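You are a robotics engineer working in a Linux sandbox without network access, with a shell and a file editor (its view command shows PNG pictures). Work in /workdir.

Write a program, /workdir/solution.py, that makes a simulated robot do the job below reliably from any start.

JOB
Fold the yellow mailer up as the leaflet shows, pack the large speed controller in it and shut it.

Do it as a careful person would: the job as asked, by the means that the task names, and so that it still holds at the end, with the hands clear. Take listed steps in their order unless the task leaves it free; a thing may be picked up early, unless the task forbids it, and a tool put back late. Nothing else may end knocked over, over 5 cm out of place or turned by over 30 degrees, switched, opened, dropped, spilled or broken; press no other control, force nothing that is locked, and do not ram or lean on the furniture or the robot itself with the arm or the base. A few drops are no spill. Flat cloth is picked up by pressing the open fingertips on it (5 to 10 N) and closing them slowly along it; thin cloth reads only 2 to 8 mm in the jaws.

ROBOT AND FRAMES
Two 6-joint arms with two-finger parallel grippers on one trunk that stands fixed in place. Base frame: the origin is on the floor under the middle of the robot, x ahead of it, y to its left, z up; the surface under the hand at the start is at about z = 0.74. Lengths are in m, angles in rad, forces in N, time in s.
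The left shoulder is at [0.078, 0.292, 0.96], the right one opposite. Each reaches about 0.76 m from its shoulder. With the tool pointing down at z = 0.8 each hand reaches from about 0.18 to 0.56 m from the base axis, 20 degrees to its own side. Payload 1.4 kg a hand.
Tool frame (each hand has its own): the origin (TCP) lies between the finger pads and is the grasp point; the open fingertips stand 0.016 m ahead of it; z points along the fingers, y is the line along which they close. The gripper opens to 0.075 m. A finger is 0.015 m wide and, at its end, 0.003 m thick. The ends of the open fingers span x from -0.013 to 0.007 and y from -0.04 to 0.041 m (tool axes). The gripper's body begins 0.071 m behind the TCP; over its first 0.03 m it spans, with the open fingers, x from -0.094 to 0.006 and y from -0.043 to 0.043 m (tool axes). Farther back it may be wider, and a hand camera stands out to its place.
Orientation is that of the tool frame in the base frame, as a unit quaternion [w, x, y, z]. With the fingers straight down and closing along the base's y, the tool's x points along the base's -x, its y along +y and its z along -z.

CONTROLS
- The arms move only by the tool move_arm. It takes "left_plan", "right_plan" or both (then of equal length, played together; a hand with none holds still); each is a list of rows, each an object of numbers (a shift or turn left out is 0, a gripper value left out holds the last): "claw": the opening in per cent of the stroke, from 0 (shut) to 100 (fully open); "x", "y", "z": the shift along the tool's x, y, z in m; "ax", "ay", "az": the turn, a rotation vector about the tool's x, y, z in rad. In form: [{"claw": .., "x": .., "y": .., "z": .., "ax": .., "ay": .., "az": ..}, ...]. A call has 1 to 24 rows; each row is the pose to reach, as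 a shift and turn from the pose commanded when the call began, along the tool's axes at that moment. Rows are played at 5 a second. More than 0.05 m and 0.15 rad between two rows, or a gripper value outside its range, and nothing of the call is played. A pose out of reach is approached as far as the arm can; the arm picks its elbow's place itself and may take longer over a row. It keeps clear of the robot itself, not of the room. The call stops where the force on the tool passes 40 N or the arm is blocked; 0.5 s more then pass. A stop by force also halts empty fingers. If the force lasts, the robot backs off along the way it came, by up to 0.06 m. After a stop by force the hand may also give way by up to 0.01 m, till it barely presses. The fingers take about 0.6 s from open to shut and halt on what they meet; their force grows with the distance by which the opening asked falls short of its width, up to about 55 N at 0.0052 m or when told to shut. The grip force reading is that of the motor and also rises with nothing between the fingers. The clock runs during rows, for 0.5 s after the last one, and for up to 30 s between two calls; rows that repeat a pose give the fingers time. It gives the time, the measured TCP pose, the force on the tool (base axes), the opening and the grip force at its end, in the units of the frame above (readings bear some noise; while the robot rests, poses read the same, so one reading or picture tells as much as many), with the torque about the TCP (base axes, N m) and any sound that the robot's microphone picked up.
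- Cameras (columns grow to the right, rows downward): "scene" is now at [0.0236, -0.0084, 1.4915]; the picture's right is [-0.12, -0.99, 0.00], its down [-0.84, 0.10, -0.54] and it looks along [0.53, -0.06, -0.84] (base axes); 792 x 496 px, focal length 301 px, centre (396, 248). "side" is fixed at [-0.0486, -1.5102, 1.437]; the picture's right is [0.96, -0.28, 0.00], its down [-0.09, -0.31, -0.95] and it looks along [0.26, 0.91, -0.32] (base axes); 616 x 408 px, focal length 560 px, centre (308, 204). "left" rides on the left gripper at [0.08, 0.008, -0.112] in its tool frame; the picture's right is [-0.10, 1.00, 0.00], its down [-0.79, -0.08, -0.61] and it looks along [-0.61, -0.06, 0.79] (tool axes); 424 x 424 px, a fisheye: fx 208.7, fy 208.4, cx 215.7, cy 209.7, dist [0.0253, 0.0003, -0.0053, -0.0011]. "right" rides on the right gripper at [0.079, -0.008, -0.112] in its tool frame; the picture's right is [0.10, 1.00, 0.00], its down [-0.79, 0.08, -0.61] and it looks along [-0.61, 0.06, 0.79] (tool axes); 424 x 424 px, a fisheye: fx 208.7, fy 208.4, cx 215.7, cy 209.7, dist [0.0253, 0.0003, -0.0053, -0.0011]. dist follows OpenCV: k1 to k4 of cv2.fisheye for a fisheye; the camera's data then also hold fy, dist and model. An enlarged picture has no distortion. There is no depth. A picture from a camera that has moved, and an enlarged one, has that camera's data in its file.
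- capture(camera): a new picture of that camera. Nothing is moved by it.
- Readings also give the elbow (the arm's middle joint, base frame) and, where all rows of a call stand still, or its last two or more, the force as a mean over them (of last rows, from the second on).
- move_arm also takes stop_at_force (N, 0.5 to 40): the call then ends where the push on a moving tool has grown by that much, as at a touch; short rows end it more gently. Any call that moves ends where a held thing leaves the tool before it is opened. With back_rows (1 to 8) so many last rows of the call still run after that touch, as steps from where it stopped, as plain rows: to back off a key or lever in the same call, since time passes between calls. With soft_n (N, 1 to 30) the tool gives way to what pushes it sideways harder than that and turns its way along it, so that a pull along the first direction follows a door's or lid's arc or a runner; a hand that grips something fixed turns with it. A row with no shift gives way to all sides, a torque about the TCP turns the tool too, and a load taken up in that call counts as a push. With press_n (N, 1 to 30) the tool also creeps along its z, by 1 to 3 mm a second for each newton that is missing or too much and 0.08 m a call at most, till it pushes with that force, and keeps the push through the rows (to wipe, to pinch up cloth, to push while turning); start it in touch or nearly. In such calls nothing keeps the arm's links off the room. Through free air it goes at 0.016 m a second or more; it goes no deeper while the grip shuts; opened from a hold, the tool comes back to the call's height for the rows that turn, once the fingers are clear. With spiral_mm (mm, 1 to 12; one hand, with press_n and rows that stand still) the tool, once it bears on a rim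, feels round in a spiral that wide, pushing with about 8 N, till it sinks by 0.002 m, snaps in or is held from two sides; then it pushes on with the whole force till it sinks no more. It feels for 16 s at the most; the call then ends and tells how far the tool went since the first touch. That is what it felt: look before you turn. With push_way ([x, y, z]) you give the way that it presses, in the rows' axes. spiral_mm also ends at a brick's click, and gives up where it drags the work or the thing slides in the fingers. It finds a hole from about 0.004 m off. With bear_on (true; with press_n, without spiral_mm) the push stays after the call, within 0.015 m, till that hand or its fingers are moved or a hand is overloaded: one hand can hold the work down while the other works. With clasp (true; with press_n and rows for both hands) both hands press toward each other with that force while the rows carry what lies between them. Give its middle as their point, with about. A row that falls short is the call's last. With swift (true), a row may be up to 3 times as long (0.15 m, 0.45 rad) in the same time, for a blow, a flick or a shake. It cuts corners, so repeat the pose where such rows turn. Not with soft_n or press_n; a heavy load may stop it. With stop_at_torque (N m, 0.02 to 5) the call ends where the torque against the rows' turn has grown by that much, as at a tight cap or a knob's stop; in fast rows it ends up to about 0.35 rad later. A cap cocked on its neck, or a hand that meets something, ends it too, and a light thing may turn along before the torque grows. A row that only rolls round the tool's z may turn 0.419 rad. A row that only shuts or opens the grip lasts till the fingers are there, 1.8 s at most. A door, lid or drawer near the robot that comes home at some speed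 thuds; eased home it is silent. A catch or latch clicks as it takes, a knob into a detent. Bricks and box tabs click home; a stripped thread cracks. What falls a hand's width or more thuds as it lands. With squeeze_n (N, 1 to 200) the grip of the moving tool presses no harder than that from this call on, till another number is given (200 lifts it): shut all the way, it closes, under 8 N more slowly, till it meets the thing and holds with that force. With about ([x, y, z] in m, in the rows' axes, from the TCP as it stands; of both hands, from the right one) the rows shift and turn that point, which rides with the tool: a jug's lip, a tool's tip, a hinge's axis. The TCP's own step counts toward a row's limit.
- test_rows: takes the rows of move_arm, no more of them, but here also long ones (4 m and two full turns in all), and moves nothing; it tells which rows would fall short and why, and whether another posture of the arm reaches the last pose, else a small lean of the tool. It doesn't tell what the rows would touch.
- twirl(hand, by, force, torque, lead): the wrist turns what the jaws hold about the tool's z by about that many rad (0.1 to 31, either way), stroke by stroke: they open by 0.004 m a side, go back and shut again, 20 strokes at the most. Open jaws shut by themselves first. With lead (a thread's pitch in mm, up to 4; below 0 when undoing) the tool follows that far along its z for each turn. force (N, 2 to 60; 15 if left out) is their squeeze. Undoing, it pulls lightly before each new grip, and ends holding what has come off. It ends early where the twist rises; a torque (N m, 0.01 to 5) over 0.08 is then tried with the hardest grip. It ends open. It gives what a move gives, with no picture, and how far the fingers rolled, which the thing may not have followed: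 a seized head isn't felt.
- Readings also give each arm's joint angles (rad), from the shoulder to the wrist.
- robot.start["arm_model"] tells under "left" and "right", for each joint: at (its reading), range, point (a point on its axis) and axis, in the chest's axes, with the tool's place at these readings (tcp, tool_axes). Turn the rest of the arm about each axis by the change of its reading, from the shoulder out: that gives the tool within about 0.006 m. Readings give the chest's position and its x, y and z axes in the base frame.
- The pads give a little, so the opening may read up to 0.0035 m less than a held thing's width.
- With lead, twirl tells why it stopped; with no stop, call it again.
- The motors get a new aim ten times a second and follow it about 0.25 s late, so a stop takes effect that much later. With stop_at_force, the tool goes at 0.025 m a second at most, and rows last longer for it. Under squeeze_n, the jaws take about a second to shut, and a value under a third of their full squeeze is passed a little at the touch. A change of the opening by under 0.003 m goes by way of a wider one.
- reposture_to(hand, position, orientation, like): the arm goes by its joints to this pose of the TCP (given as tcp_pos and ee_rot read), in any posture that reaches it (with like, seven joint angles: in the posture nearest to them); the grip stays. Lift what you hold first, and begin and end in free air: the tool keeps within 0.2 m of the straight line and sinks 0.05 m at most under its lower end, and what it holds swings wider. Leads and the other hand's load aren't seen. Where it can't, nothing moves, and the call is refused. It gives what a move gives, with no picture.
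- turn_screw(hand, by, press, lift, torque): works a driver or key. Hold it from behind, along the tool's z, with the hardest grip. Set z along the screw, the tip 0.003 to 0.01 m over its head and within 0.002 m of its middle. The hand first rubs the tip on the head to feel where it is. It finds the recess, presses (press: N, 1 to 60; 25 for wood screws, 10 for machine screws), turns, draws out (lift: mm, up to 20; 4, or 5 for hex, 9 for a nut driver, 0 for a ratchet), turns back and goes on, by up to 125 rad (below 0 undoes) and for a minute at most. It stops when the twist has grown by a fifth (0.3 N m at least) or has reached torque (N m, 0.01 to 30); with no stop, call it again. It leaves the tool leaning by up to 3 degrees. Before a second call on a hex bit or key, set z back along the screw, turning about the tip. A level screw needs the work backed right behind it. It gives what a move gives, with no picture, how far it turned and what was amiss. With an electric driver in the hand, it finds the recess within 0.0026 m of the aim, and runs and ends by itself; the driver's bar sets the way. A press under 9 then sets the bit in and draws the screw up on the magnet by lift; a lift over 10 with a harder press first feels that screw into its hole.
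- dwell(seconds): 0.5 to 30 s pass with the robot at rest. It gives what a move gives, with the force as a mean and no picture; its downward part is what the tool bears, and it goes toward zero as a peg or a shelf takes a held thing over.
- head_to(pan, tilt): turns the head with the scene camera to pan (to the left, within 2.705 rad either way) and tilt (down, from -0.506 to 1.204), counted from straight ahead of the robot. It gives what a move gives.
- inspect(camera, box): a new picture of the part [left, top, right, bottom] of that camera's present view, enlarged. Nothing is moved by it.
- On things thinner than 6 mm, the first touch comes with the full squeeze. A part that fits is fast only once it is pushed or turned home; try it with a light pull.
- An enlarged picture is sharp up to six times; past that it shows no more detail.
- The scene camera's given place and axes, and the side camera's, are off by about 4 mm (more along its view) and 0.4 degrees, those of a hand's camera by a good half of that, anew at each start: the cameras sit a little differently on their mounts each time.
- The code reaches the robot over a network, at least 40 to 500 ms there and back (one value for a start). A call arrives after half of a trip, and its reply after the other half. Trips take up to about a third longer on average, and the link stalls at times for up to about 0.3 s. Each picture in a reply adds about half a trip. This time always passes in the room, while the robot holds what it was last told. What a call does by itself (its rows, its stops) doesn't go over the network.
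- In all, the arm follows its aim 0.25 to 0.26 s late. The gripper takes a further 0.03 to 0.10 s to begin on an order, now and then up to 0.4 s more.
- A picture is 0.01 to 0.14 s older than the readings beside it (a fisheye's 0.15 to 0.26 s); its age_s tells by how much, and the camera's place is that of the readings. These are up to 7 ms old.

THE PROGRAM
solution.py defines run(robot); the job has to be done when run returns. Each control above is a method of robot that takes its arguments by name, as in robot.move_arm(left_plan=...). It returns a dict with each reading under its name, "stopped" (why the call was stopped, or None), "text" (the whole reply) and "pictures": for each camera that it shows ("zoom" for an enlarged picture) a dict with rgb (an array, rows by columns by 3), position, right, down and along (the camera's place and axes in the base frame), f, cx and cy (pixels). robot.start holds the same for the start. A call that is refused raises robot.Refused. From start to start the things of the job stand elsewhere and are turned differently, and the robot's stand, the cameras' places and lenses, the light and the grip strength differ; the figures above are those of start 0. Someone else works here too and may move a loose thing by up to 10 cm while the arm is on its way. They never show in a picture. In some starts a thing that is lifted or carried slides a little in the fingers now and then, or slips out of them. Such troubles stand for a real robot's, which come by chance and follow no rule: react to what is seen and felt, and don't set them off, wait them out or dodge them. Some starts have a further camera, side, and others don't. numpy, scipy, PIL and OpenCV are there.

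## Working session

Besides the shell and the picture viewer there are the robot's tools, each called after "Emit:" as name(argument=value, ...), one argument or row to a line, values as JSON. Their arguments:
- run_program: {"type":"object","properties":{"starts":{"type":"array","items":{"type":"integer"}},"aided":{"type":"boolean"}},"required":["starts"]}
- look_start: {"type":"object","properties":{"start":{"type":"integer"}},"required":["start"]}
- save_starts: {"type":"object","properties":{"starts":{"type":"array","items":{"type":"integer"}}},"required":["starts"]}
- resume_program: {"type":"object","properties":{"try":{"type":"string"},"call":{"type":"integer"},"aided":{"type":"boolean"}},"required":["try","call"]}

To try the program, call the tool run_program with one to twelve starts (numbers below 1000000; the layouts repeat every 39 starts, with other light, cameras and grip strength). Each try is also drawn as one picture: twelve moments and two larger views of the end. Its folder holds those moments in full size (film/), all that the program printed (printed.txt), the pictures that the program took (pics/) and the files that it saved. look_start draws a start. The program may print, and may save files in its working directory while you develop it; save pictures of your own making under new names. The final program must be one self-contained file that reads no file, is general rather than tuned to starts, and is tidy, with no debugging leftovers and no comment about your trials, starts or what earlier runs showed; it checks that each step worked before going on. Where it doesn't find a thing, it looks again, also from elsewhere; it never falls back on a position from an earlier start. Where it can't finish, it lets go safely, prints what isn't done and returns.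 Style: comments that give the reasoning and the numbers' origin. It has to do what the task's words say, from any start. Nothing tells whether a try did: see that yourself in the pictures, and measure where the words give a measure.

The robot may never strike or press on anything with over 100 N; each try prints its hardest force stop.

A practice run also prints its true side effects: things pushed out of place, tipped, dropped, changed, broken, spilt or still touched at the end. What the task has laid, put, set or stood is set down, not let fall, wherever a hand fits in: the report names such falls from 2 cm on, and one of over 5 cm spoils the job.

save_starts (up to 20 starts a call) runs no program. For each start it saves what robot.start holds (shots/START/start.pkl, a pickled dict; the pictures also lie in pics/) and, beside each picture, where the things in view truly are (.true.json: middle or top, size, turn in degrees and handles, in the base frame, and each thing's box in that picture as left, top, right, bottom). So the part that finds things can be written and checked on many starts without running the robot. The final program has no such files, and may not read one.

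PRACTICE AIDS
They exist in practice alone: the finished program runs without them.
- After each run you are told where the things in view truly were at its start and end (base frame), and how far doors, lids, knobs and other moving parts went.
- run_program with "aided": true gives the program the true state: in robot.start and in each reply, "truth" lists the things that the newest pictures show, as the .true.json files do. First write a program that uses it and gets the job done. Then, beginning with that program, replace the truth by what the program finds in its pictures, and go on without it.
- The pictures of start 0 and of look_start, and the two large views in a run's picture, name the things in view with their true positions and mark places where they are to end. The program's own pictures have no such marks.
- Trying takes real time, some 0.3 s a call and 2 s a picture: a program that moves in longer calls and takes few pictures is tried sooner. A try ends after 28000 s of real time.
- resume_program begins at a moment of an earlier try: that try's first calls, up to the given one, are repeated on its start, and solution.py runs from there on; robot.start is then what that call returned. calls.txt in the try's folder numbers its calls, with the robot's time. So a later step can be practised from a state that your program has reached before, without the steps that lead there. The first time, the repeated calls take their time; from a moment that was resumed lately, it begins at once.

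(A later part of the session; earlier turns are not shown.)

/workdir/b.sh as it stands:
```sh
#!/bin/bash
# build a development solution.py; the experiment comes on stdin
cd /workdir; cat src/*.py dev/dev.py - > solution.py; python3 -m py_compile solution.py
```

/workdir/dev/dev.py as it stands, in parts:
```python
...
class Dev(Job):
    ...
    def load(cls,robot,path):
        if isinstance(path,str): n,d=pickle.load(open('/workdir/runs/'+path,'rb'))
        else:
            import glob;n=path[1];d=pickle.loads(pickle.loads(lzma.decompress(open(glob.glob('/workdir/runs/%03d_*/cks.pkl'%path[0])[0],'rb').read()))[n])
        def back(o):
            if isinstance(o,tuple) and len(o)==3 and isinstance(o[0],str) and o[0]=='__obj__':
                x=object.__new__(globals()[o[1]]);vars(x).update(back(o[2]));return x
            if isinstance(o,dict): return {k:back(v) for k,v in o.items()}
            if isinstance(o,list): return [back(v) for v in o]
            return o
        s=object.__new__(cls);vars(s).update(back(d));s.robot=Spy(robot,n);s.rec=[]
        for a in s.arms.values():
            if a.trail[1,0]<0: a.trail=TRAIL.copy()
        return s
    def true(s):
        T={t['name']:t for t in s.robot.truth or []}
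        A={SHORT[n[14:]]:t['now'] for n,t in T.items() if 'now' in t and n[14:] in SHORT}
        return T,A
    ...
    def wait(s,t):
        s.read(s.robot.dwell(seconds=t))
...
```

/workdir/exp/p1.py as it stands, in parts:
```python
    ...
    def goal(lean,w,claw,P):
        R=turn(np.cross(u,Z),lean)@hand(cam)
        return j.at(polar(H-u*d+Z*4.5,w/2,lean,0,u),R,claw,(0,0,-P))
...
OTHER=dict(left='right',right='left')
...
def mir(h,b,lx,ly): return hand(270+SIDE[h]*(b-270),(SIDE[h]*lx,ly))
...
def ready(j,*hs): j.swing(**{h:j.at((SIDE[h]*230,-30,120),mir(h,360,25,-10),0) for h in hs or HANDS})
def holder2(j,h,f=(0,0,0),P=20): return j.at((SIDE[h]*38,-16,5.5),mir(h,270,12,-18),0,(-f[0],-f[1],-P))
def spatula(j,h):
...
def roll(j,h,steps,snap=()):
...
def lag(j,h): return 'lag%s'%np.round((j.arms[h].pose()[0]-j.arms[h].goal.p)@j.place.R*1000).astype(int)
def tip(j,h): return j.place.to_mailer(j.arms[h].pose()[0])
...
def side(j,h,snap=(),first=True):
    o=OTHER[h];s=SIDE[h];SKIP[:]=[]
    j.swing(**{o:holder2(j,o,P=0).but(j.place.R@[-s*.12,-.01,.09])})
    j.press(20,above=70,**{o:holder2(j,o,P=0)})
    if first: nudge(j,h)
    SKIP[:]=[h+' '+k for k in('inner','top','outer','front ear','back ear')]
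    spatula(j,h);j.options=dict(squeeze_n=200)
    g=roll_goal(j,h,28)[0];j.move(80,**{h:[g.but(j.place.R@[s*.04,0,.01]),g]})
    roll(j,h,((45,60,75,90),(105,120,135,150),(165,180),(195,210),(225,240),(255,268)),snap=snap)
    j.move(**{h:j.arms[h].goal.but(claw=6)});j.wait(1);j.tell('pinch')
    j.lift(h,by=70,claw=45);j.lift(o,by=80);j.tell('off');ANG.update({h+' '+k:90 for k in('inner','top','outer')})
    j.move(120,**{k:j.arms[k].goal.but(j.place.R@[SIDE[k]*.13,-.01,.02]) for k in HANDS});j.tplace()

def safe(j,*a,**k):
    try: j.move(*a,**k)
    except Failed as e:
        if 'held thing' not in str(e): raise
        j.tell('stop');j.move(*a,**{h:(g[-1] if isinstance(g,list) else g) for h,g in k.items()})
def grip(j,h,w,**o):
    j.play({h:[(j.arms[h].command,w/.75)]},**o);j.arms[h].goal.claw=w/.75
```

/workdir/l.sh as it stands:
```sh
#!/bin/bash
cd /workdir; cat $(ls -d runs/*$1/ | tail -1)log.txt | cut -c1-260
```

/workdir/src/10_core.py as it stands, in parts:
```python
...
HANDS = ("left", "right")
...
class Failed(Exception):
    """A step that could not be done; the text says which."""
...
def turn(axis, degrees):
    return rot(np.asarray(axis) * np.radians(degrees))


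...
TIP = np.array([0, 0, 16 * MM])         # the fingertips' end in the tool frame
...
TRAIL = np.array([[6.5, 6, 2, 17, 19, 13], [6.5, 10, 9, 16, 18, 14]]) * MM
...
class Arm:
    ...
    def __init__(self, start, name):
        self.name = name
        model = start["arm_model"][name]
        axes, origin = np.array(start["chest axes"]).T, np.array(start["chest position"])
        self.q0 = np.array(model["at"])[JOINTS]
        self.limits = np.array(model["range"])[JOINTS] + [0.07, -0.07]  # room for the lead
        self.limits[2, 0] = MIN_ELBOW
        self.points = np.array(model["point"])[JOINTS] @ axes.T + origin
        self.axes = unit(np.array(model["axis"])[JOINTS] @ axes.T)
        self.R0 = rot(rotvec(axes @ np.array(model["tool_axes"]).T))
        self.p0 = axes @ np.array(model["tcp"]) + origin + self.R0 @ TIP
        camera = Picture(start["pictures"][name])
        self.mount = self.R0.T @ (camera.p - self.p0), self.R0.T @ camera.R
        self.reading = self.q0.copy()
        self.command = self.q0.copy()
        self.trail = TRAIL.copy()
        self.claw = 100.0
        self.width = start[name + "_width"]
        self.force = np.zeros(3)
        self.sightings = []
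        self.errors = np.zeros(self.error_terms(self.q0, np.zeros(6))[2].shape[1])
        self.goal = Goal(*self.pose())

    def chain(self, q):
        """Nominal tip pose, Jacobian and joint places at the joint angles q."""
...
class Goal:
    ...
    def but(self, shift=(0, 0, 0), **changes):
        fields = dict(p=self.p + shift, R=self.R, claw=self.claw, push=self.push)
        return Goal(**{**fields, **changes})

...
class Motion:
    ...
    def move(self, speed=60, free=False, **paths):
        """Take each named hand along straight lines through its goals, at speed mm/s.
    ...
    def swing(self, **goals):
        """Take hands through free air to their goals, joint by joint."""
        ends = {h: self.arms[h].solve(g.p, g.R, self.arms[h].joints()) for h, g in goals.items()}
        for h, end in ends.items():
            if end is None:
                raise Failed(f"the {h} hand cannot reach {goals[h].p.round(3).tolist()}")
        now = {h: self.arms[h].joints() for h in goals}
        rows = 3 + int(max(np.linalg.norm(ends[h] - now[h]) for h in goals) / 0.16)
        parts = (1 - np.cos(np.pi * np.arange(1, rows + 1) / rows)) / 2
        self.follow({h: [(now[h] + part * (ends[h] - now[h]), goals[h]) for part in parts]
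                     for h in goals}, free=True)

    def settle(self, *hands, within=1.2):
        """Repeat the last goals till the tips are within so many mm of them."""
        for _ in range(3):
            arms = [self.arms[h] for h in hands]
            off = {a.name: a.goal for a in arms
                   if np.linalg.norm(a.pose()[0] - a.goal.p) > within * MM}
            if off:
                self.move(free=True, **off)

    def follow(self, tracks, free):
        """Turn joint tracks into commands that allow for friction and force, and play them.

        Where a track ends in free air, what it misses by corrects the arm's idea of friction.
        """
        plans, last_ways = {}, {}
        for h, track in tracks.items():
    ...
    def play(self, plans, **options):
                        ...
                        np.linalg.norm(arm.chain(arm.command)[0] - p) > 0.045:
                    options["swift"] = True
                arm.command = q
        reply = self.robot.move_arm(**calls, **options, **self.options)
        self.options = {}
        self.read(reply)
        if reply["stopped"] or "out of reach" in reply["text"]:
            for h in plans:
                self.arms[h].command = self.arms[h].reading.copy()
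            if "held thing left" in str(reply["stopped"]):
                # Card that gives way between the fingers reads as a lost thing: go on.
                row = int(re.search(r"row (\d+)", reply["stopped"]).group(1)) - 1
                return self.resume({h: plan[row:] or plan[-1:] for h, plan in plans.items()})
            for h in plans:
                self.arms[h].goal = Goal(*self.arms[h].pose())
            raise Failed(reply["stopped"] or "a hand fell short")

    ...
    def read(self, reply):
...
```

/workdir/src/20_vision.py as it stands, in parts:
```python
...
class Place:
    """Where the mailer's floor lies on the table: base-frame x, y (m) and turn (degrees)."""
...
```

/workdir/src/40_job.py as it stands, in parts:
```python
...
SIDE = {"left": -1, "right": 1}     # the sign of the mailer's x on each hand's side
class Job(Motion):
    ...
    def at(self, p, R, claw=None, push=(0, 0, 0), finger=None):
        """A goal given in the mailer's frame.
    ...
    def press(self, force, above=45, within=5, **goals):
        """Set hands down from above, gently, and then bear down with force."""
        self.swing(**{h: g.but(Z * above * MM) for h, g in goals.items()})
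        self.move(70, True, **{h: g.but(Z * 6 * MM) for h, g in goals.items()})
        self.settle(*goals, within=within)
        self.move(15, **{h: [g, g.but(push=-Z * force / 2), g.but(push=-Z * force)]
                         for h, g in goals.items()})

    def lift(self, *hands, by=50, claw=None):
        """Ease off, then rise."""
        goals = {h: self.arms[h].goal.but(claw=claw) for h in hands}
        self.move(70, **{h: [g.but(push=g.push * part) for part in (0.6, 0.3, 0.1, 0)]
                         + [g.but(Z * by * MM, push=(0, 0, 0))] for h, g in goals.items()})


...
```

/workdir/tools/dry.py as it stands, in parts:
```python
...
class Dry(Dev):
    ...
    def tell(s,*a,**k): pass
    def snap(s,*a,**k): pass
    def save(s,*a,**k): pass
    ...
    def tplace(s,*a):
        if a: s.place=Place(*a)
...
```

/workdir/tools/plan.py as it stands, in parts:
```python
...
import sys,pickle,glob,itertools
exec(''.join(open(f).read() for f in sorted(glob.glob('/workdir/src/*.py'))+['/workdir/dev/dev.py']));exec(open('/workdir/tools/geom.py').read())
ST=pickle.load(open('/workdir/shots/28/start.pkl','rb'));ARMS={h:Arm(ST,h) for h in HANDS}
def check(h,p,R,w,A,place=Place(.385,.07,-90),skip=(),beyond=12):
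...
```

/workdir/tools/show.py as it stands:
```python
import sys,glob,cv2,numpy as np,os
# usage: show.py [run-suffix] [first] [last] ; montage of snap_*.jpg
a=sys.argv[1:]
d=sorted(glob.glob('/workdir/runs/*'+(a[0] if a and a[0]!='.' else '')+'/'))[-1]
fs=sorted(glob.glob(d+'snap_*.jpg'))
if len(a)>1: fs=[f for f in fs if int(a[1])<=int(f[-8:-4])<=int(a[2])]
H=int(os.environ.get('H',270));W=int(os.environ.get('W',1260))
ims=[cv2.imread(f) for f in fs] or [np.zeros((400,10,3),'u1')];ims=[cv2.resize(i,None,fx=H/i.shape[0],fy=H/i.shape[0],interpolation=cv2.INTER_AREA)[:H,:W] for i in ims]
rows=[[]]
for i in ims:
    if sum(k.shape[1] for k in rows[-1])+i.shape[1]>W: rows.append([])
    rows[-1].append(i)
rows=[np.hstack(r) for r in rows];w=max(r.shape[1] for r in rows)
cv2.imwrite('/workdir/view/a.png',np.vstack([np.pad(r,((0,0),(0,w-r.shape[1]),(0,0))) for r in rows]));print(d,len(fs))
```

View /workdir/view/a.png

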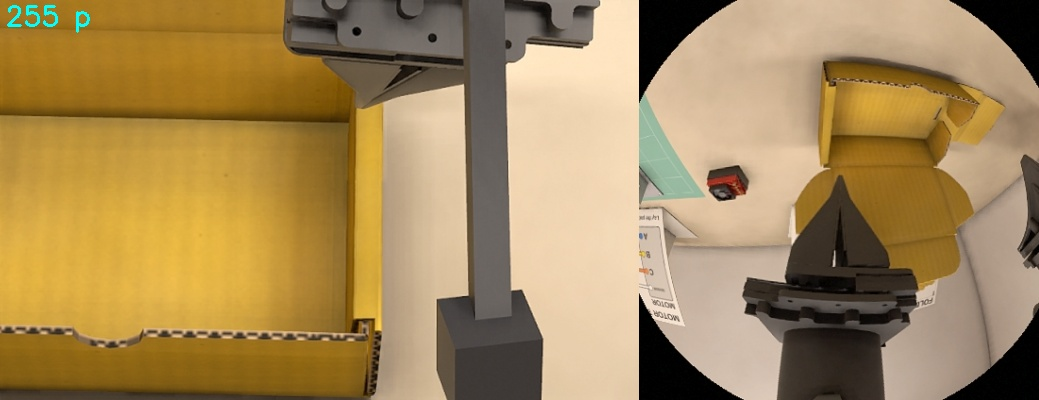

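```bash
cd /workdir; python3 - <<'E'
p='exp/p1.py';s=open(p).read()
a=s.index("    roll(j,h,((45,60,75,90),(105");b=s.index("def safe(")
s=s[:a]+'''    roll(j,h,((45,60,75,90,105,120,135,150,165,180,195,210),))
    j.lift(o,by=80);j.move(120,**{o:j.arms[o].goal.but(j.place.R@[-s*.13,-.01,.02])});j.tell('lifted')
    g=lambda z,w,lean=-3,f=0:j.at((s*85,-19,z),mir(h,270,lean,-20),w/.75,(0,0,f),finger=s*X)
    j.move(30,**{h:[g(24,36,4,-2),g(12,36,f=-1)]});j.tell('low')
    j.move(15,**{h:[g(12,w) for w in(31,26,22,18,15,12,10)]});j.tell('pinch');grip(j,h,8);j.tell('pinch')
    x=tip(j,h)[0];g=lambda z,claw,f=0:j.at((x,-19+min(z,60)*.2,z),mir(h,270,0,-20),claw,(0,0,-f))
    j.move(60,**{h:[g(12,40),g(70,40)]});grip(j,h,0);j.move(40,True,**{h:g(63,0)});j.settle(h)
    j.move(15,**{h:[g(59,0),g(59,0,5),g(59,0,10)]});j.tell('ridge')
    j.lift(h,by=30);ANG.update({h+' '+k:90 for k in('inner','top','outer')})
    j.move(120,**{h:j.arms[h].goal.but(j.place.R@[s*.13,-.02,.02])});j.tell('off');j.tplace()
'''+s[b:]
open(p,'w').write(s)
p='src/10_core.py';s=open(p).read()
s=s.replace('''        self.command = self.q0.copy()
''','''        self.command = self.q0.copy()
        self.stopped = False        # since a stop, the command is known only roughly
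''')
s=s.replace('''                self.arms[h].command = self.arms[h].reading.copy()
''','''                self.arms[h].command, self.arms[h].stopped = self.arms[h].reading.copy(), True
''')
s=s.replace('''                     for h in goals}, free=True)
''','''                     for h in goals}, free=True)
        for h in goals:
            if self.arms[h].stopped:
                self.restate_command(h)

    def restate_command(self, h):
        """Rows count from the last command, which a stop resets: give it again outright."""
        arm = self.arms[h]
        p, R = arm.chain(arm.command)[:2]
        try:
            self.read(self.robot.reposture_to(
                hand=h, position=(p - R @ TIP).tolist(),
                orientation=np.roll(Rotation.from_matrix(R).as_quat(), 1).tolist()))
            arm.stopped = False
        except self.robot.Refused:
            pass            # nothing has moved; the next swing tries again
''')
open(p,'w').write(s)
p='dev/dev.py';s=open(p).read()
s=s.replace("            if a.trail[1,0]<0: a.trail=TRAIL.copy()","            if not hasattr(a,'stopped'): a.stopped=False")
open(p,'w').write(s)
E
cat tools/dry.py tools/geom.py tools/plan.py; grep -n "^20[0-9]" runs/046_start28/calls.txt | cut -c1-80
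```

```text
# offline kinematic dry run of solution.py's experiment
import sys,pickle,re,glob
src=open('/workdir/solution.py').read();exec(src);exec(open('/workdir/tools/geom.py').read())
def log(*a): pass
SEEN=set()
class FakeRobot:
    start={};Refused=Exception
    def __getattr__(s,n): return lambda **k: {'text':''}
def clearances(j,qs,ws):
    out={};P={};Lk={}
    for h in HANDS:
        a=j.arms[h];p,R=a.chain(qs[h])[:2];P[h]=cloud(p,R,ws[h]);Lk[h]=links(a,qs[h])
    ll=cKDTree(Lk['left']).query(Lk['right'])[0].min()-105
    gl=min(cKDTree(Lk['left']).query(P['right'][::3])[0].min(),cKDTree(Lk['right']).query(P['left'][::3])[0].min())-55
    return min(ll,gl),min(deck(P[h]).min() for h in HANDS)-10
class Dry(Dev):
    worst=np.array([999.,999])
    def tell(s,*a,**k): pass
    def snap(s,*a,**k): pass
    def save(s,*a,**k): pass
    def read(s,*a): pass
    def tplace(s,*a):
        if a: s.place=Place(*a)
    def find_blank(s,*a): pass
    def play(s,plans,**o):
        for i in range(len(next(iter(plans.values())))):
            for h in plans:
                s.arms[h].command=plans[h][i][0]
                if plans[h][i][1] is not None: s.arms[h].claw=plans[h][i][1];s.arms[h].width=.00075*plans[h][i][1]
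                if s.options.get('squeeze_n',200)<100: s.arms[h].width=.06
            if i%2==0: s.worst=np.minimum(s.worst,clearances(s,{h:s.arms[h].command for h in HANDS},{h:s.arms[h].width*1000 for h in HANDS}))
        s.options={}
    def follow(s,tracks,*a,**k):
        s.worst=np.array([999.,999]);Job.follow(s,tracks,False);gg=(999,);bx=(999,);lim=9;lag=0;tb=999
        n=len(next(iter(tracks.values())))
        for i in list(range(0,n,2))+[n-1]:
            for h in tracks: s.arms[h].reading=tracks[h][i][0]
            P={h:cloud(*s.arms[h].true_pose(s.arms[h].reading)[:2],s.arms[h].width*1000) for h in HANDS}
            d,ix=cKDTree(P['left']).query(P['right'],distance_upper_bound=60);k=d.argmin()
            if d[k]<gg[0]: gg=(round(d[k]),str(gripper(s.arms['left'].width*1000)[1][ix[k]]),str(gripper(s.arms['right'].width*1000)[1][k]))
            for h in tracks:
                a=s.arms[h]
                if ANG:
                    p,R=a.true_pose(a.reading)[:2];bx=min(bx,box_clear(s.place.to_mailer(p),s.place.R.T@R,a.width*1000,ANG,SKIP+['floor'],14)+(h[0],),key=lambda x:x[0])
                    bx=min(bx,(round(min(v.min() for v in panel_dist(s.place.to_mailer(links(a,a.reading)/1000),ANG).values())-42),'LINK',h[0]),key=lambda x:x[0])
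                lim=min(lim,np.abs(a.limits-a.reading[:,None]).min());tb=min(tb,P[h][gripper(a.width*1000)[0][:,2]<-30,2].min()-740)
        fr=[f for f in traceback.extract_stack() if f.filename=='<string>' and f.name not in('move','swing','follow','run','press','lift','settle')]
        bad=s.worst.min()<5 or gg[0]<12 or lim<.08 or tb<8 or bx[0]<4
        if (bad and fr[-1].lineno not in SEEN) or '-v' in sys.argv: SEEN.add(fr[-1].lineno);print('BAD' if bad else 'ok ','keep %.0f deck %.0f table %.0f lim %.2f'%(*s.worst,tb,lim),gg if gg[0]<999 else '',bx if bx[0]<10 else '',src.split('\n')[fr[-1].lineno-1].strip()[:60])
if __name__=='__main__':
    j=Dry.load(FakeRobot(),RESUME or '009_start28/ck_placed.pkl')
    try: experiment(j);print('dry done')
    except Failed as e:
        fr=[f for f in traceback.extract_tb(e.__traceback__) if f.filename=='<string>' and f.name not in('move','swing','follow','press','lift')]
        print(e,src.split('\n')[fr[-1].lineno-1].strip()[:140])
from scipy.spatial import cKDTree
def _box(x,y,z,st=6):
    P=np.array(np.meshgrid(*[np.linspace(a,b,max(2,int((b-a)/st)+1)) for a,b in(x,y,z)])).reshape(3,-1).T
    return P[np.any((P==[x[0],y[0],z[0]])|(P==[x[1],y[1],z[1]]),1)]
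_G={}
def gripper(w):
    w=int(round(w))
    if w not in _G:
        f=[]
        for u in list(np.arange(0,30,2.))+list(np.arange(30,78,4.)):
            h=np.interp(u,[0,3,27,63,75],[1.5,3,7.7,23,23]);x0=np.interp(u,[0,75],[-5,-94]) if 0 else np.interp(u,[0,20,35,50,62,75],[-5,-24,-39,-58,-78,-94])
            for s in(-1,1):
                for x in np.linspace(x0,6,max(3,int((6-x0)/4))):
                    for y in(0,h): f.append((x,s*(w/2+y),-u))
        r=40+23*w/75
        a=np.radians(np.arange(0,360,15))
        parts=dict(finger=np.array(f),rack=_box((-94,6),(-r,r),(-103,-78)),motor=np.array([(-44+28*np.cos(t),28*np.sin(t),-z) for t in a for z in range(103,150,7)]),
          cam=np.vstack([_box((68,100),(-20,20),(-152,-120)),[(x,0,-125-(x+16)*.1) for x in range(-16,70,5)]]))
        _G[w]=np.vstack(list(parts.values())),np.concatenate([[k]*len(v) for k,v in parts.items()])
    return _G[w]
def links(arm,q):
    at=arm.chain(q)[3]*1000;t=np.linspace(0,1,10,endpoint=False)[:,None]
    return np.vstack([at[i]+t*(at[i+1]-at[i]) for i in range(2,5)]+[at[5:]])
def cloud(p,R,w): return gripper(w)[0]@R.T+p*1000
def deck(P): return np.linalg.norm(np.maximum(0,np.c_[P[:,0]-150,P[:,2]-893,810-P[:,2]]),axis=1)
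_DT={}
def _dt(name):
    if name not in _DT:
        im=np.ones((900,900),'u1');cv2.fillPoly(im,[np.round((np.array(PANELS[name][3])+450)*16).astype('i4')],0,shift=4)
        _DT[name]=cv2.distanceTransform(im,cv2.DIST_L2,5)
    return _DT[name]
def panel_dist(P,angles,skip=()):
    out={}
    for n,(R,t) in panel_frames(angles).items():
        if n in skip: continue
        L=(P-t)@R;ij=np.clip(np.round(L[:,:2]+450).astype(int),0,899)
        out[n]=np.hypot(_dt(n)[ij[:,1],ij[:,0]],np.maximum(0,np.abs(L[:,2]-1.5)-1.5))
    return out
def box_clear(p,R,w,angles,skip=(),beyond=12):
    """tip p (mm) and axes R in the mailer's frame -> (distance, panel, distance along tool)"""
    G=gripper(w)[0];G=G[G[:,2]<-beyond];D=panel_dist(G@R.T+p,angles,skip)
    n=min(D,key=lambda k:D[k].min());i=D[n].argmin();return round(float(D[n][i]),1),n,np.round(G[i]).astype(int).tolist()
# interactive design helpers: python3 -c "exec(open('tools/plan.py').read()); ..."
import sys,pickle,glob,itertools
exec(''.join(open(f).read() for f in sorted(glob.glob('/workdir/src/*.py'))+['/workdir/dev/dev.py']));exec(open('/workdir/tools/geom.py').read())
ST=pickle.load(open('/workdir/shots/28/start.pkl','rb'));ARMS={h:Arm(ST,h) for h in HANDS}
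def check(h,p,R,w,A,place=Place(.385,.07,-90),skip=(),beyond=12):
    a=ARMS[h];p=np.array(p,float);P,RR=place.to_base(p),place.R@R
    seed=a.solve(np.array([.33,-.15*SIDE[h],.85]),DOWN,a.q0);q=a.solve(P,RR,seed)
    C=cloud(P,RR,w);far=gripper(w)[0][:,2]<-40
    o=dict(box=box_clear(p,R,w,A,skip,beyond),deck=round(deck(C).min()-10),table=round(C[far,2].min()-740),lim=-1,link=-1)
    if q is not None:
        o['lim']=round(float(np.abs(a.limits-q[:,None]).min()),2)
        o['link']=round(min(v.min() for v in panel_dist(place.to_mailer(links(a,q)/1000),A).values())-35)
    return o
def score(o,cap=15): return min(o['box'][0],cap)+min(0,o['deck']-25)/2+min(0,o['table']-30)/2+min(0,o['lim']-.15)*100+min(0,o['link']-15)/2
def best(h,p,w,A,B=range(180,421,15),LX=range(-10,61,10),LY=range(-40,21,10),n=3,cap=15,**k):
    s=SIDE[h];res=[]
    for b,lx,ly in itertools.product(B,LX,LY):
        R=hand(270+s*(b-270),(s*lx,ly))
        if box_clear(np.array(p,float),R,w,A,k.get('skip',()),k.get('beyond',12))[0]<1: continue
        o=check(h,p,R,w,A,**k);res.append((round(float(score(o,cap)-.01*np.hypot(lx,ly)),1),b,lx,ly,o))
    res.sort(key=lambda r:-r[0]);return res[:n]
200:200 488.3 s move_arm
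201:201 491.3 s move_arm
202:202 494.5 s move_arm
203:203 498.5 s move_arm
204:204 500.9 s move_arm
205:205 503.1 s move_arm
206:206 505.1 s move_arm
207:207 509.3 s move_arm
208:208 511.8 s move_arm
209:209 513.8 s move_arm
```

```bash
cd /workdir; cat >> exp/p1.py <<'E'
def wing(j,h,yh=54,z=92,wend=11):
    s=SIDE[h];o=OTHER[h];SKIP[:]=[]
    hold=lambda f=(0,0,0):j.at((-s*45,0,6),mir(o,360,22,-14),0,(-f[0]*.5,-f[1]*.5,-22))
    j.press(22,above=70,**{o:hold().but(push=(0,0,0))});SKIP[:]=[h+' wing']
    R=lambda e:turn(Z,s*np.interp(e,(0,90),(15,0)))@mir(h,360,62,0)
    def g(e,k=1,x=0):
        c,n=np.cos(np.radians(e)),np.sin(np.radians(e))
        d=np.array([s*c,-n,0]);out=np.array([s*n,c,0]);f=-out*k*np.interp(e,(-15,15,90),(0,4,4.5))
        return j.at(np.array([s*(72.2+x),yh,z])+33*d+5*out,R(e),np.interp(e,(0,90,135),(50,65,50)),f,finger=-Y),hold(f)
    j.swing(**{h:g(-30,0,50)[0]});j.move(80,True,**{h:g(-30,0,4)[0]});j.tell('ready')
    for S in((-15,0,15,30,45),(60,75,90),(105,120,135)):
        G=[g(e) for e in S];j.move(40,**{h:[a for a,b in G],o:[b for a,b in G]});j.tell('%d %s'%(S[-1],lag(j,h)))
    SKIP[:]=[h+' wing','lid']
    p=lambda w,x=50,f=0:j.at((s*x,yh+3,z),R(135),w/.75,(-s*f,0,0),finger=Y)
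    j.move(20,**{h:[p(28,f=2.5),p(22,f=1.5),p(16,f=1),p(wend)]});j.tell('pinch');j.wait(2)
    j.move(40,**{h:[p(30),p(45),p(55),p(55,110)]});j.tell('rest');ANG[h+' wing']=90;SKIP[:]=[]
    j.lift(o,by=70);ready(j);j.tplace()
E
cat > /tmp/e.py <<'E'
RESUME=(46,202)
ANG.update({'front':86,'back':86,**{f'{h} {k} ear':88 for h in HANDS for k in('front','back')}})
def experiment(j):
    side(j,'right');side(j,'left');ready(j);j.snap('sides',rad=.2);j.save('sides')
    wing(j,'right');wing(j,'left');j.snap('wings',rad=.2)
E
cat exp/p1.py /tmp/e.py | ./b.sh; python3 tools/dry.py; grep -n -A8 "^HALF_OUTLINE" src/20_vision.py
```

```text
BAD keep 114 deck 23 table 45 lim 0.65  (0.0, 'right wing', [6, 16, -46], 'r') j.move(80,True,**{h:g(66,75,34)});j.move(30,**{h:g(66,55,34,
BAD keep 142 deck 27 table 33 lim 1.10  (3.1, 'right inner', [6, -23, -62], 'r') j.press(20,above=70,**{o:holder2(j,o,P=0)})
BAD keep 46 deck 23 table 33 lim 0.58 (58, 'rack', 'rack') (3.1, 'right inner', [6, -23, -62], 'r') try: j.move(40,**{h:[g[0] for g in G],OTHER[h]:[g[1] for g i
BAD keep 31 deck 22 table 33 lim 1.08 (51, 'rack', 'rack') (3.1, 'right inner', [6, -23, -62], 'r') j.lift(o,by=80);j.move(120,**{o:j.arms[o].goal.but(j.place.R
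BAD keep 177 deck 104 table 32 lim 0.72  (2.5, 'left inner', [6, -23, -62], 'l') j.press(22,above=70,**{o:hold().but(push=(0,0,0))});SKIP[:]=
BAD keep 99 deck 101 table 32 lim 0.35  (2.5, 'left inner', [6, -23, -62], 'l') G=[g(e) for e in S];j.move(40,**{h:[a for a,b in G],o:[b for
BAD keep 74 deck 101 table 60 lim 0.50 (45, 'rack', 'finger') (0.0, 'flap', [-48, -20, -42], 'r') j.move(20,**{h:[p(28,f=2.5),p(22,f=1.5),p(16,f=1),p(wend)]})
BAD keep 63 deck 101 table 60 lim 0.43 (38, 'finger', 'finger') (0.0, 'flap', [-48, -28, -42], 'r') j.move(40,**{h:[p(30),p(45),p(55),p(55,110)]});j.tell('rest'
BAD keep 114 deck 97 table 32 lim 0.72  (2.5, 'left inner', [6, -23, -62], 'l') j.lift(o,by=70);ready(j);j.tplace()
the left hand cannot reach [0.479, 0.207, 0.832] j.swing(**{h:g(-30,0,50)[0]});j.move(80,True,**{h:g(-30,0,4)[0]});j.tell('ready')
55:HALF_OUTLINE = [
56-    (0, -93.7), (5.3, -95), (9.3, -99), (10.7, -104.4), (80, -104.4), (80, -102.8),
57-    (102.5, -100.8), (126.9, -86.9), (126.9, -58.7), (123.2, -55), (80, -55), (80, -51.5),
58-    (83.3, -51.5), (89, -52.9), (136.3, -52.9), (136.3, -48.6), (143.1, -48.6), (193.7, -45.7),
59-    (193.7, -10.5), (196.2, -8.5), (196.2, 8.5), (193.7, 10.5), (193.7, 45.7), (143.1, 48.6),
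60-    (136.3, 48.6), (136.3, 52.9), (89, 52.9), (83.3, 51.5), (80, 51.5), (80, 55), (123.2, 55),
61-    (126.9, 58.7), (126.9, 86.9), (102.5, 100.8), (80, 102.8), (80, 104.4), (72.4, 104.4),
62-    (72.4, 108), (80, 109), (87, 112.3), (94, 117.6), (101.5, 125.8), (109.3, 136.9),
63-    (115.8, 149.3), (115.8, 182.5), (72.4, 198), (72.4, 204.3), (67.3, 204.3), (67.3, 229.5),
```

```bash
cd /workdir; sed -i 's/j.at((-s\*45,0,6),mir(o,360,22,-14)/j.at((-s*40,-5,6),mir(o,360,22,-14)/; s/R=lambda e:turn(Z,s\*np.interp(e,(0,90),(15,0)))@mir(h,360,62,0)/R=lambda e:turn(Z,s*np.interp(e,(0,90),(8,0)))@mir(h,360,62,0)/' exp/p1.py; cat exp/p1.py /tmp/e.py | ./b.sh; python3 tools/dry.py | tail -5
```

```text
BAD keep 75 deck 94 table 32 lim 0.47 (41, 'rack', 'finger') (0.0, 'lid', [-38, -19, -34], 'r') G=[g(e) for e in S];j.move(40,**{h:[a for a,b in G],o:[b for
BAD keep 73 deck 96 table 60 lim 0.50 (43, 'rack', 'finger') (0.0, 'flap', [-48, -20, -42], 'r') j.move(20,**{h:[p(28,f=2.5),p(22,f=1.5),p(16,f=1),p(wend)]})
BAD keep 60 deck 96 table 60 lim 0.43 (35, 'finger', 'finger') (0.0, 'flap', [-48, -28, -42], 'r') j.move(40,**{h:[p(30),p(45),p(55),p(55,110)]});j.tell('rest'
BAD keep 164 deck 139 table 38 lim 1.04  (0.2, 'right wing', [0, -40, -78], 'r') j.press(22,above=70,**{o:hold().but(push=(0,0,0))});SKIP[:]=
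the left hand cannot reach [0.479, 0.209, 0.832] j.swing(**{h:g(-30,0,50)[0]});j.move(80,True,**{h:g(-30,0,4)[0]});j.tell('ready')
```

```bash
cd /workdir; cat > /tmp/w.py <<'E'
exec(open('tools/plan.py').read())
A={'front':88,'back':88,'lid':3,**{f'{h} {k}':90 for h in HANDS for k in('front ear','back ear','outer','top','inner')}}
pl=Place(.39,.06,-88)
for h in HANDS:
  s=SIDE[h]
  for b,lx,tz in((360,62,8),(360,62,0),(350,62,10),(340,62,15),(330,70,15),(300,70,15),(270,70,20),(270,62,0),(350,50,10),(345,75,0)):
    o=[]
    for e in(-25,0,45,90,135,155):
        c,n=np.cos(np.radians(e)),np.sin(np.radians(e));p=np.array([s*72.2,52,92])+33*np.array([s*c,-n,0])+6*np.array([s*n,c,0])
        r=check(h,p,turn(Z,s*tz)@hand(270+s*(b-270),(s*lx,0)),0,{**A,h+' wing':max(e,0)},pl);o.append((r['lim'],int(r['box'][0])))
    print(h[0],b,lx,tz,o,r['table'])
E
python3 /tmp/w.py
```

```text
l 360 62 8 [(0.19, 9), (0.16, 0), (0.2, 4), (0.32, 7), (0.38, 2), (0.38, 0)] 60
l 360 62 0 [(0.38, 7), (0.38, 0), (0.38, 3), (0.38, 8), (0.4, 3), (0.41, 0)] 60
l 350 62 10 [(0.3, 13), (0.28, 1), (0.31, 6), (0.38, 7), (0.38, 0), (0.37, 0)] 58
l 340 62 15 [(0.1, 14), (0.13, 2), (0.24, 8), (0.38, 6), (0.38, 0), (0.38, 0)] 59
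l 330 70 15 [(-1, 13), (-1, 4), (0.02, 12), (0.19, 9), (0.26, 0), (0.25, 0)] 42
l 300 70 15 [(-1, 13), (-1, 3), (-1, 11), (0.15, 9), (0.26, 0), (0.26, 0)] 70
l 270 70 20 [(-1, 15), (-1, 3), (-1, 11), (-1, 8), (0.01, 0), (0.01, 0)] 81
l 270 62 0 [(0.38, 11), (0.38, 0), (0.38, 7), (0.38, 14), (0.38, 0), (0.39, 0)] 93
l 350 50 10 [(0.46, 11), (0.46, 0), (0.5, 2), (0.59, 2), (0.59, 0), (0.59, 0)] 91
l 345 75 0 [(0.15, 10), (0.15, 1), (0.15, 10), (0.15, 13), (0.16, 4), (0.17, 0)] 25
r 360 62 8 [(0.39, 9), (0.39, 0), (0.39, 4), (0.41, 7), (0.43, 2), (0.43, 0)] 60
r 360 62 0 [(0.43, 7), (0.43, 0), (0.45, 3), (0.48, 8), (0.51, 3), (0.52, 0)] 60
r 350 62 10 [(0.38, 13), (0.38, 1), (0.38, 6), (0.4, 7), (0.41, 0), (0.42, 0)] 58
r 340 62 15 [(0.38, 14), (0.38, 2), (0.37, 8), (0.38, 6), (0.39, 0), (0.39, 0)] 59
r 330 70 15 [(0.24, 13), (0.24, 4), (0.24, 12), (0.24, 9), (0.24, 0), (0.24, 0)] 42
r 300 70 15 [(0.2, 13), (0.24, 3), (0.24, 11), (0.23, 9), (0.24, 0), (0.24, 0)] 70
r 270 70 20 [(-1, 15), (-1, 3), (0.08, 11), (0.24, 8), (0.24, 0), (0.24, 0)] 81
r 270 62 0 [(0.41, 11), (0.41, 0), (0.41, 7), (0.44, 14), (0.46, 0), (0.47, 0)] 93
r 350 50 10 [(0.6, 11), (0.6, 0), (0.6, 2), (0.61, 2), (0.63, 0), (0.63, 0)] 91
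r 345 75 0 [(0.21, 10), (0.21, 1), (0.22, 10), (0.27, 13), (0.31, 4), (0.32, 0)] 25
```

```bash
cd /workdir; sed -i 's/(0,90),(8,0)))@mir(h,360,62,0)/(0,90),(6,0)))@mir(h,np.interp(e,(45,120),(350,360)),60,0)/; s/g(-30,0,50)\[0\]/g(-30,0,35)[0]/; s/j.press(22,above=70,\*\*{o:hold().but(push=(0,0,0))})/j.swing(**{o:hold().but(j.place.R@[-s*.08,-.04,.08],push=(0,0,0))});j.press(22,above=55,**{o:hold().but(push=(0,0,0))})/; s/j.at((-s\*40,-5,6),mir(o,360,22,-14)/j.at((-s*40,-8,6),mir(o,360,22,-16)/' exp/p1.py; cat exp/p1.py /tmp/e.py | ./b.sh; python3 tools/dry.py | tail -7
```

```text
BAD keep 142 deck 27 table 33 lim 1.10  (3.1, 'right inner', [6, -23, -62], 'r') j.press(20,above=70,**{o:holder2(j,o,P=0)})
BAD keep 46 deck 23 table 33 lim 0.58 (58, 'rack', 'rack') (3.1, 'right inner', [6, -23, -62], 'r') try: j.move(40,**{h:[g[0] for g in G],OTHER[h]:[g[1] for g i
BAD keep 31 deck 22 table 33 lim 1.08 (51, 'rack', 'rack') (3.1, 'right inner', [6, -23, -62], 'r') j.lift(o,by=80);j.move(120,**{o:j.arms[o].goal.but(j.place.R
BAD keep 77 deck 88 table 31 lim 0.50 (43, 'rack', 'finger') (0.0, 'flap', [-65, -19, -54], 'r') G=[g(e) for e in S];j.move(40,**{h:[a for a,b in G],o:[b for
BAD keep 78 deck 90 table 65 lim 0.53 (46, 'rack', 'finger') (0.0, 'flap', [-48, -20, -42], 'r') j.move(20,**{h:[p(28,f=2.5),p(22,f=1.5),p(16,f=1),p(wend)]})
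BAD keep 63 deck 90 table 65 lim 0.46 (36, 'finger', 'finger') (0.0, 'flap', [-48, -28, -42], 'r') j.move(40,**{h:[p(30),p(45),p(55),p(55,110)]});j.tell('rest'
dry done
```

Emit:
resume_program(
  try="046_start28",
  call=202,
  aided=true,
)

```text
start 28: the program ran to its end; ended at 631 s after 57 calls; force stops 0; side effects: return box right side is still touched; return box right inner is still touched; return box left front ear is still touched; picture: runs/054_start28/film.png
truly, at the start (base frame, m): yellow mailer middle [0.406, 0.127, 0.741], turned -70.0 degrees; large speed controller middle [0.524, -0.156, 0.758], turned 98.0 degrees; yellow mailer inside top [0.41, 0.128, 0.743], turned -70.0 degrees; blue plug middle [0.372, -0.531, 0.746], turned -180.0 degrees; orange plug middle [0.317, -0.531, 0.746], turned -180.0 degrees; blue lead middle [0.375, -0.415, 0.743]; orange lead middle [0.32, -0.415, 0.743]; red plug middle [0.262, -0.529, 0.746], turned -180.0 degrees; red lead middle [0.265, -0.415, 0.743]; yellow mailer left front ear middle [0.299, 0.197, 0.741], turned to -0.0 degrees (shut 90.0, open 0.0); yellow mailer left outer wall middle [0.369, 0.23, 0.741], turned to -0.0 degrees (shut 90.0, open 0.0); yellow mailer front wall middle [0.333, 0.1, 0.741], turned to 0.0 degrees (shut 90.0, open 0.0); blue plug middle [0.372, -0.298, 0.746], turned 0.0 degrees; yellow mailer left wall top middle [0.359, 0.258, 0.741], turned to -0.0 degrees (shut 90.0, open 0.0); orange plug middle [0.317, -0.298, 0.746], turned 0.0 degrees; yellow mailer left inner wall middle [0.349, 0.285, 0.741], turned to -0.0 degrees (shut 90.0, open 0.0)
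truly, at the end (base frame, m): yellow mailer middle [0.37, -0.036, 0.751], turned -86.0 degrees; large speed controller middle [0.524, -0.156, 0.758], turned 98.0 degrees; yellow mailer inside top [0.374, -0.036, 0.752], turned -86.0 degrees; yellow mailer right front ear middle [0.344, -0.121, 0.768], turned to 89.4 degrees (shut 90.0, open 0.0); yellow mailer right inner wall middle [0.375, -0.116, 0.769], turned to 88.1 degrees (shut 90.0, open 0.0); yellow mailer right outer wall middle [0.376, -0.122, 0.768], turned to 89.5 degrees (shut 90.0, open 0.0); yellow mailer right wall top middle [0.376, -0.122, 0.794], turned to 92.5 degrees (shut 90.0, open 0.0); yellow mailer left front ear middle [0.324, 0.055, 0.788], turned to 39.1 degrees (shut 90.0, open 0.0); yellow mailer right back ear middle [0.407, -0.117, 0.768], turned to 89.4 degrees (shut 90.0, open 0.0); yellow mailer left back ear middle [0.397, 0.043, 0.787], turned to 86.4 degrees (shut 90.0, open 0.0); yellow mailer front wall middle [0.316, -0.043, 0.776], turned to 84.7 degrees (shut 90.0, open 0.0); yellow mailer left outer wall middle [0.363, 0.073, 0.761], turned to -5.3 degrees (shut 90.0, open 0.0); yellow mailer left wall top middle [0.361, 0.103, 0.761], turned to -1.4 degrees (shut 90.0, open 0.0); yellow mailer back wall middle [0.424, -0.036, 0.777], turned to 85.0 degrees (shut 90.0, open 0.0); yellow mailer right lid wing middle [0.439, -0.134, 0.843], turned to -4.6 degrees (shut 90.0, open 0.0); yellow mailer left inner wall middle [0.359, 0.132, 0.764], turned to 6.0 degrees (shut 90.0, open 0.0)
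truly, parts that move: yellow mailer left front ear turns from 90 (shut) to 0 (open) degrees: -0 at the start, -0 to 87.6 on the way, 39.1 at the end; yellow mailer left outer wall turns from 90 (shut) to 0 (open) degrees: -0 at the start, -15.8 to 2.7 on the way, -5.3 at the end; yellow mailer front wall turns from 90 (shut) to 0 (open) degrees: 0 at the start, 0 to 92.7 on the way, 84.7 at the end; yellow mailer left wall top turns from 90 (shut) to 0 (open) degrees: -0 at the start, -5.6 to 0.6 on the way, -1.4 at the end; yellow mailer left inner wall turns from 90 (shut) to 0 (open) degrees: -0 at the start, -0 to 6.8 on the way, 6 at the end; yellow mailer right inner wall turns from 90 (shut) to 0 (open) degrees: 7.8 at the start, 7.8 to 115.8 on the way, 88.1 at the end; yellow mailer right wall top turns from 90 (shut) to 0 (open) degrees: 0.3 at the start, 0.3 to 98.2 on the way, 92.5 at the end; yellow mailer right lid wing turns from 90 (shut) to 0 (open) degrees: -5.6 at the start, -5.6 to -4.5 on the way, -4.6 at the end
```

```bash
cd /workdir; ./l.sh | cut -c1-170; python3 tools/show.py
```

```text
209 nb L[-36.7,-20.2,6.5]f[0,0,19] R[66.3,59.6,35.5]f[-1,5,-1] m[1,0,1] 0 t0 B=88 F=80 lbe=86 lfe=82 rI=8 rbe=90 rfe=84 rw=-4.5
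210  R[71.0,-86.7,31.8]f[8,-5,5] m[1,0,1] 0 t0 B=86
211 nf R[72.1,-76.6,29.7]f[4,-5,5] m[1,0,1] 0 t0 F=93
212  R[150.4,-84.0,46.5]f[-1,3,-2] m[1,0,1] 0 t0 F=88 lI=6
218 under R[168.9,-26.8,23.7]f[2,0,-2]w45 g0 m[0,2,1] 0 t0 rI=12 rO=2.0 rT=1.9
219 up R[74.1,-28.6,115.9]f[2,-3,0]w45 g0 m[0,2,1] 0 t0 F=87 rI=18 rO=78 rT=7 rfe=88
220 rest R[167.6,-29.6,114.7]f[-1,1,-4]w45 g0 m[0,2,1] 0 t0 rI=11 rT=1.4 rfe=85
222 210 lag[-3.6 -3.7 -4.1] L[-37.3,-19.1,6.7]f[-1,1,21] R[66.5,-22.1,38.9]f[1,-1,4]w36 g1 m[0,1,1] 0 t0 rI=26 rO=88 rT=98 rbe=89 rfe=89
224 lifted L[-167.6,-24.8,106.1]f[1,3,-1] R[66.8,-22.4,37.3]f[3,0,5]w35 g1 m[0,1,1] 0 t0 rI=29
225 low R[68.8,-19.5,11.7]f[5,-2,2]w36 g1 m[1,1,1] 0 t0 rI=54
226 pinch R[73.6,-18.1,13.2]f[-4,3,-2]w9 g6 m[-6,4,3] 0 t1 lO=0.9 rI=111 rO=90 rT=69
227 pinch R[73.7,-18.1,13.2]f[-3,3,-1]w9 g10 m[-6,4,3] 0 t1 
233 ridge R[83.3,-20.1,46.8]f[0,0,4]w9 g29 m[6,-5,22] -1 t20 B=85 F=85 lO=2.7 rI=114 rT=65
235 off R[203.2,-26.9,107.5]f[-2,4,0]w9 g28 m[123,-12,83] 0 t17 rI=116 rT=64
245 nb L[-65.6,76.4,34.6]f[1,10,-3] R[24.0,-2.2,18.1]f[0,0,22]w8 g55 m[-56,17,22] 5 t14 lO=0.8 rI=112 rT=68
  !! 246 ['heard: click']
246  L[-111.7,-1.5,19.7]f[-20,7,5] R[60.6,-27.5,12.8]f[7,-5,33]w11 g55 m[-22,-30,9] 20 t6 rI=98 rT=82
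247 nf L[-109.8,3.2,17.9]f[-17,4,5] R[62.6,-27.9,12.9]f[6,-4,33]w11 g55 m[-20,-28,9] 18 t5 lw=-3.2 rI=96 rT=84
248  L[-150.4,-82.8,45.4]f[2,2,-1] R[58.3,-32.4,12.1]f[3,-2,27]w9 g55 m[-24,-14,10] 6 t6 lO=-1.2 rI=90 rT=91
254 under L[-165.4,-27.1,27.9]f[-2,0,0]w45 g0 R[57.9,-31.3,12.2]f[2,-3,31]w9 g55 m[-24,-11,10] 4 t6 lO=-16 lT=-2.1
255 up L[-72.9,-31.8,112.6]f[-2,-3,0]w45 g0 R[57.3,-31.2,12.3]f[2,-2,29]w9 g55 m[-25,-9,10] 4 t6 lO=-6 lw=-1.1
256 rest L[-167.3,-28.2,116.1]f[1,2,-2]w45 g0 R[57.0,-30.9,12.2]f[1,-2,29]w9 g55 m[-25,-9,11] 3 t6 
258 210 lag[ -1.7 -10.5 -14.7] L[-71.8,-28.8,28.3]f[-2,-1,2]w35 g0 R[55.2,-29.1,12.2]f[2,-2,30]w9 g55 m[-26,-7,11] 3 t6 lfe=39 rI=88 rT=92
  !! 259 ["right hand out of reach, approached as far as the arm can: row 1 (row 1: the arm would meet the robot's body; "]
EXC [('experiment', 974), ('side', 938), ('lift', 689), ('move', 257), ('follow', 785), ('follow', 317), ('play', 352)] Failed('a hand fell short')
/workdir/runs/054_start28/ 0
```

```bash
cd /workdir; python3 - <<'E'
p='exp/p1.py';s=open(p).read()
a=s.index("    g=lambda z,w,lean=-3,f=0");b=s.index("def safe(")
s=s[:a]+'''    latch(j,h)
def latch(j,h):
    s=SIDE[h];SKIP[:]=[h+' '+k for k in('inner','top','outer','front ear','back ear')]
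    g=lambda z,w,lean=-2,f=0:j.at((s*85,-19,z),mir(h,270,lean,-20),w/.75,(0,0,f),finger=s*X)
    j.move(30,**{h:[g(24,36,4,-2),g(16,36,f=-1)]});j.tell('low')
    j.move(15,**{h:[g(15,w) for w in(31,26,22,18,15,12,11)]});j.tell('pinch')
    j.options=dict(squeeze_n=8);grip(j,h,4);j.tell('light')
    x=tip(j,h)[0];g=lambda z,claw,f=0,y=-19:j.at((x,y,z),mir(h,270,-1,-20),claw,(0,0,-f))
    for z,f in((12,6),(10,12),(8,18)):
        j.move(15,**{h:g(z,None,f)});j.tell(z)
    j.options=dict(squeeze_n=200);j.move(**{h:g(9,None,3)});grip(j,h,30);j.tell('open')
    if j.true()[1].get(h[0]+'O',90)<85: raise Failed('unlatched')
    j.move(60,**{h:g(85,40)});ANG.update({h+' '+k:90 for k in('inner','top','outer')})
    j.move(120,**{h:j.arms[h].goal.but(j.place.R@[s*.13,-.02,.02])});j.tell('off');j.tplace()
'''+s[b:]
s=s.replace("j.at((SIDE[h]*38,-16,5.5)","j.at((SIDE[h]*36,-16,5.5)")
open(p,'w').write(s)
E
sed -i "s/(46,202)/(54,224)/; s/side(j,'right')/latch(j,'right')/" /tmp/e.py; cat exp/p1.py /tmp/e.py | ./b.sh
```

```text
(no output)
```

Emit:
resume_program(
  try="054_start28",
  call=224,
  aided=true,
)

```text
start 28: the program ran to its end; ended at 646 s after 45 calls; force stops 0; side effects: none; picture: runs/055_start28/film.png
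truly, at the start (base frame, m): yellow mailer middle [0.406, 0.127, 0.741], turned -70.0 degrees; large speed controller middle [0.524, -0.156, 0.758], turned 98.0 degrees; yellow mailer inside top [0.41, 0.128, 0.743], turned -70.0 degrees; blue plug middle [0.372, -0.531, 0.746], turned -180.0 degrees; orange plug middle [0.317, -0.531, 0.746], turned -180.0 degrees; blue lead middle [0.375, -0.415, 0.743]; orange lead middle [0.32, -0.415, 0.743]; red plug middle [0.262, -0.529, 0.746], turned -180.0 degrees; red lead middle [0.265, -0.415, 0.743]; yellow mailer left front ear middle [0.299, 0.197, 0.741], turned to -0.0 degrees (shut 90.0, open 0.0); yellow mailer left outer wall middle [0.369, 0.23, 0.741], turned to -0.0 degrees (shut 90.0, open 0.0); yellow mailer front wall middle [0.333, 0.1, 0.741], turned to 0.0 degrees (shut 90.0, open 0.0); blue plug middle [0.372, -0.298, 0.746], turned 0.0 degrees; yellow mailer left wall top middle [0.359, 0.258, 0.741], turned to -0.0 degrees (shut 90.0, open 0.0); orange plug middle [0.317, -0.298, 0.746], turned 0.0 degrees; yellow mailer left inner wall middle [0.349, 0.285, 0.741], turned to -0.0 degrees (shut 90.0, open 0.0)
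truly, at the end (base frame, m): yellow mailer middle [0.389, 0.066, 0.741], turned -91.0 degrees; large speed controller middle [0.524, -0.156, 0.758], turned 98.0 degrees; yellow mailer inside top [0.393, 0.066, 0.743], turned -91.0 degrees; yellow mailer left front ear middle [0.361, 0.146, 0.766], turned to 89.5 degrees (shut 90.0, open 0.0); yellow mailer left outer wall middle [0.39, 0.149, 0.768], turned to 89.6 degrees (shut 90.0, open 0.0); yellow mailer left inner wall middle [0.39, 0.142, 0.77], turned to 103.1 degrees (shut 90.0, open 0.0); yellow mailer left wall top middle [0.39, 0.146, 0.795], turned to 75.9 degrees (shut 90.0, open 0.0); yellow mailer left back ear middle [0.421, 0.145, 0.768], turned to 89.4 degrees (shut 90.0, open 0.0); yellow mailer front wall middle [0.337, 0.066, 0.768], turned to 90.4 degrees (shut 90.0, open 0.0); yellow mailer back wall middle [0.442, 0.065, 0.768], turned to 86.1 degrees (shut 90.0, open 0.0); yellow mailer right wall top middle [0.387, -0.015, 0.795], turned to 83.0 degrees (shut 90.0, open 0.0); yellow mailer left lid wing middle [0.449, 0.156, 0.845], turned to 0.1 degrees (shut 90.0, open 0.0); yellow mailer right lid wing middle [0.448, -0.026, 0.845], turned to -4.6 degrees (shut 90.0, open 0.0); yellow mailer right outer wall middle [0.387, -0.018, 0.768], turned to 89.5 degrees (shut 90.0, open 0.0); yellow mailer right front ear middle [0.358, -0.014, 0.766], turned to 89.4 degrees (shut 90.0, open 0.0); yellow mailer right inner wall middle [0.387, -0.011, 0.77], turned to 96.2 degrees (shut 90.0, open 0.0)
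truly, parts that move: yellow mailer left front ear turns from 90 (shut) to 0 (open) degrees: -0 at the start, -0 to 89.8 on the way, 89.5 at the end; yellow mailer left outer wall turns from 90 (shut) to 0 (open) degrees: -0 at the start, -0 to 90.4 on the way, 89.6 at the end; yellow mailer front wall turns from 90 (shut) to 0 (open) degrees: 0 at the start, 0 to 92.7 on the way, 90.4 at the end; yellow mailer left wall top turns from 90 (shut) to 0 (open) degrees: -0 at the start, -0 to 98.7 on the way, 75.9 at the end; yellow mailer left inner wall turns from 90 (shut) to 0 (open) degrees: -0 at the start, -0 to 110.8 on the way, 103.1 at the end; yellow mailer right inner wall turns from 90 (shut) to 0 (open) degrees: 7.8 at the start, 7.8 to 110.4 on the way, 96.2 at the end; yellow mailer right wall top turns from 90 (shut) to 0 (open) degrees: 0.3 at the start, 0.3 to 98.2 on the way, 83 at the end; yellow mailer right lid wing turns from 90 (shut) to 0 (open) degrees: -5.6 at the start, -5.6 to -4.5 on the way, -4.6 at the end
```

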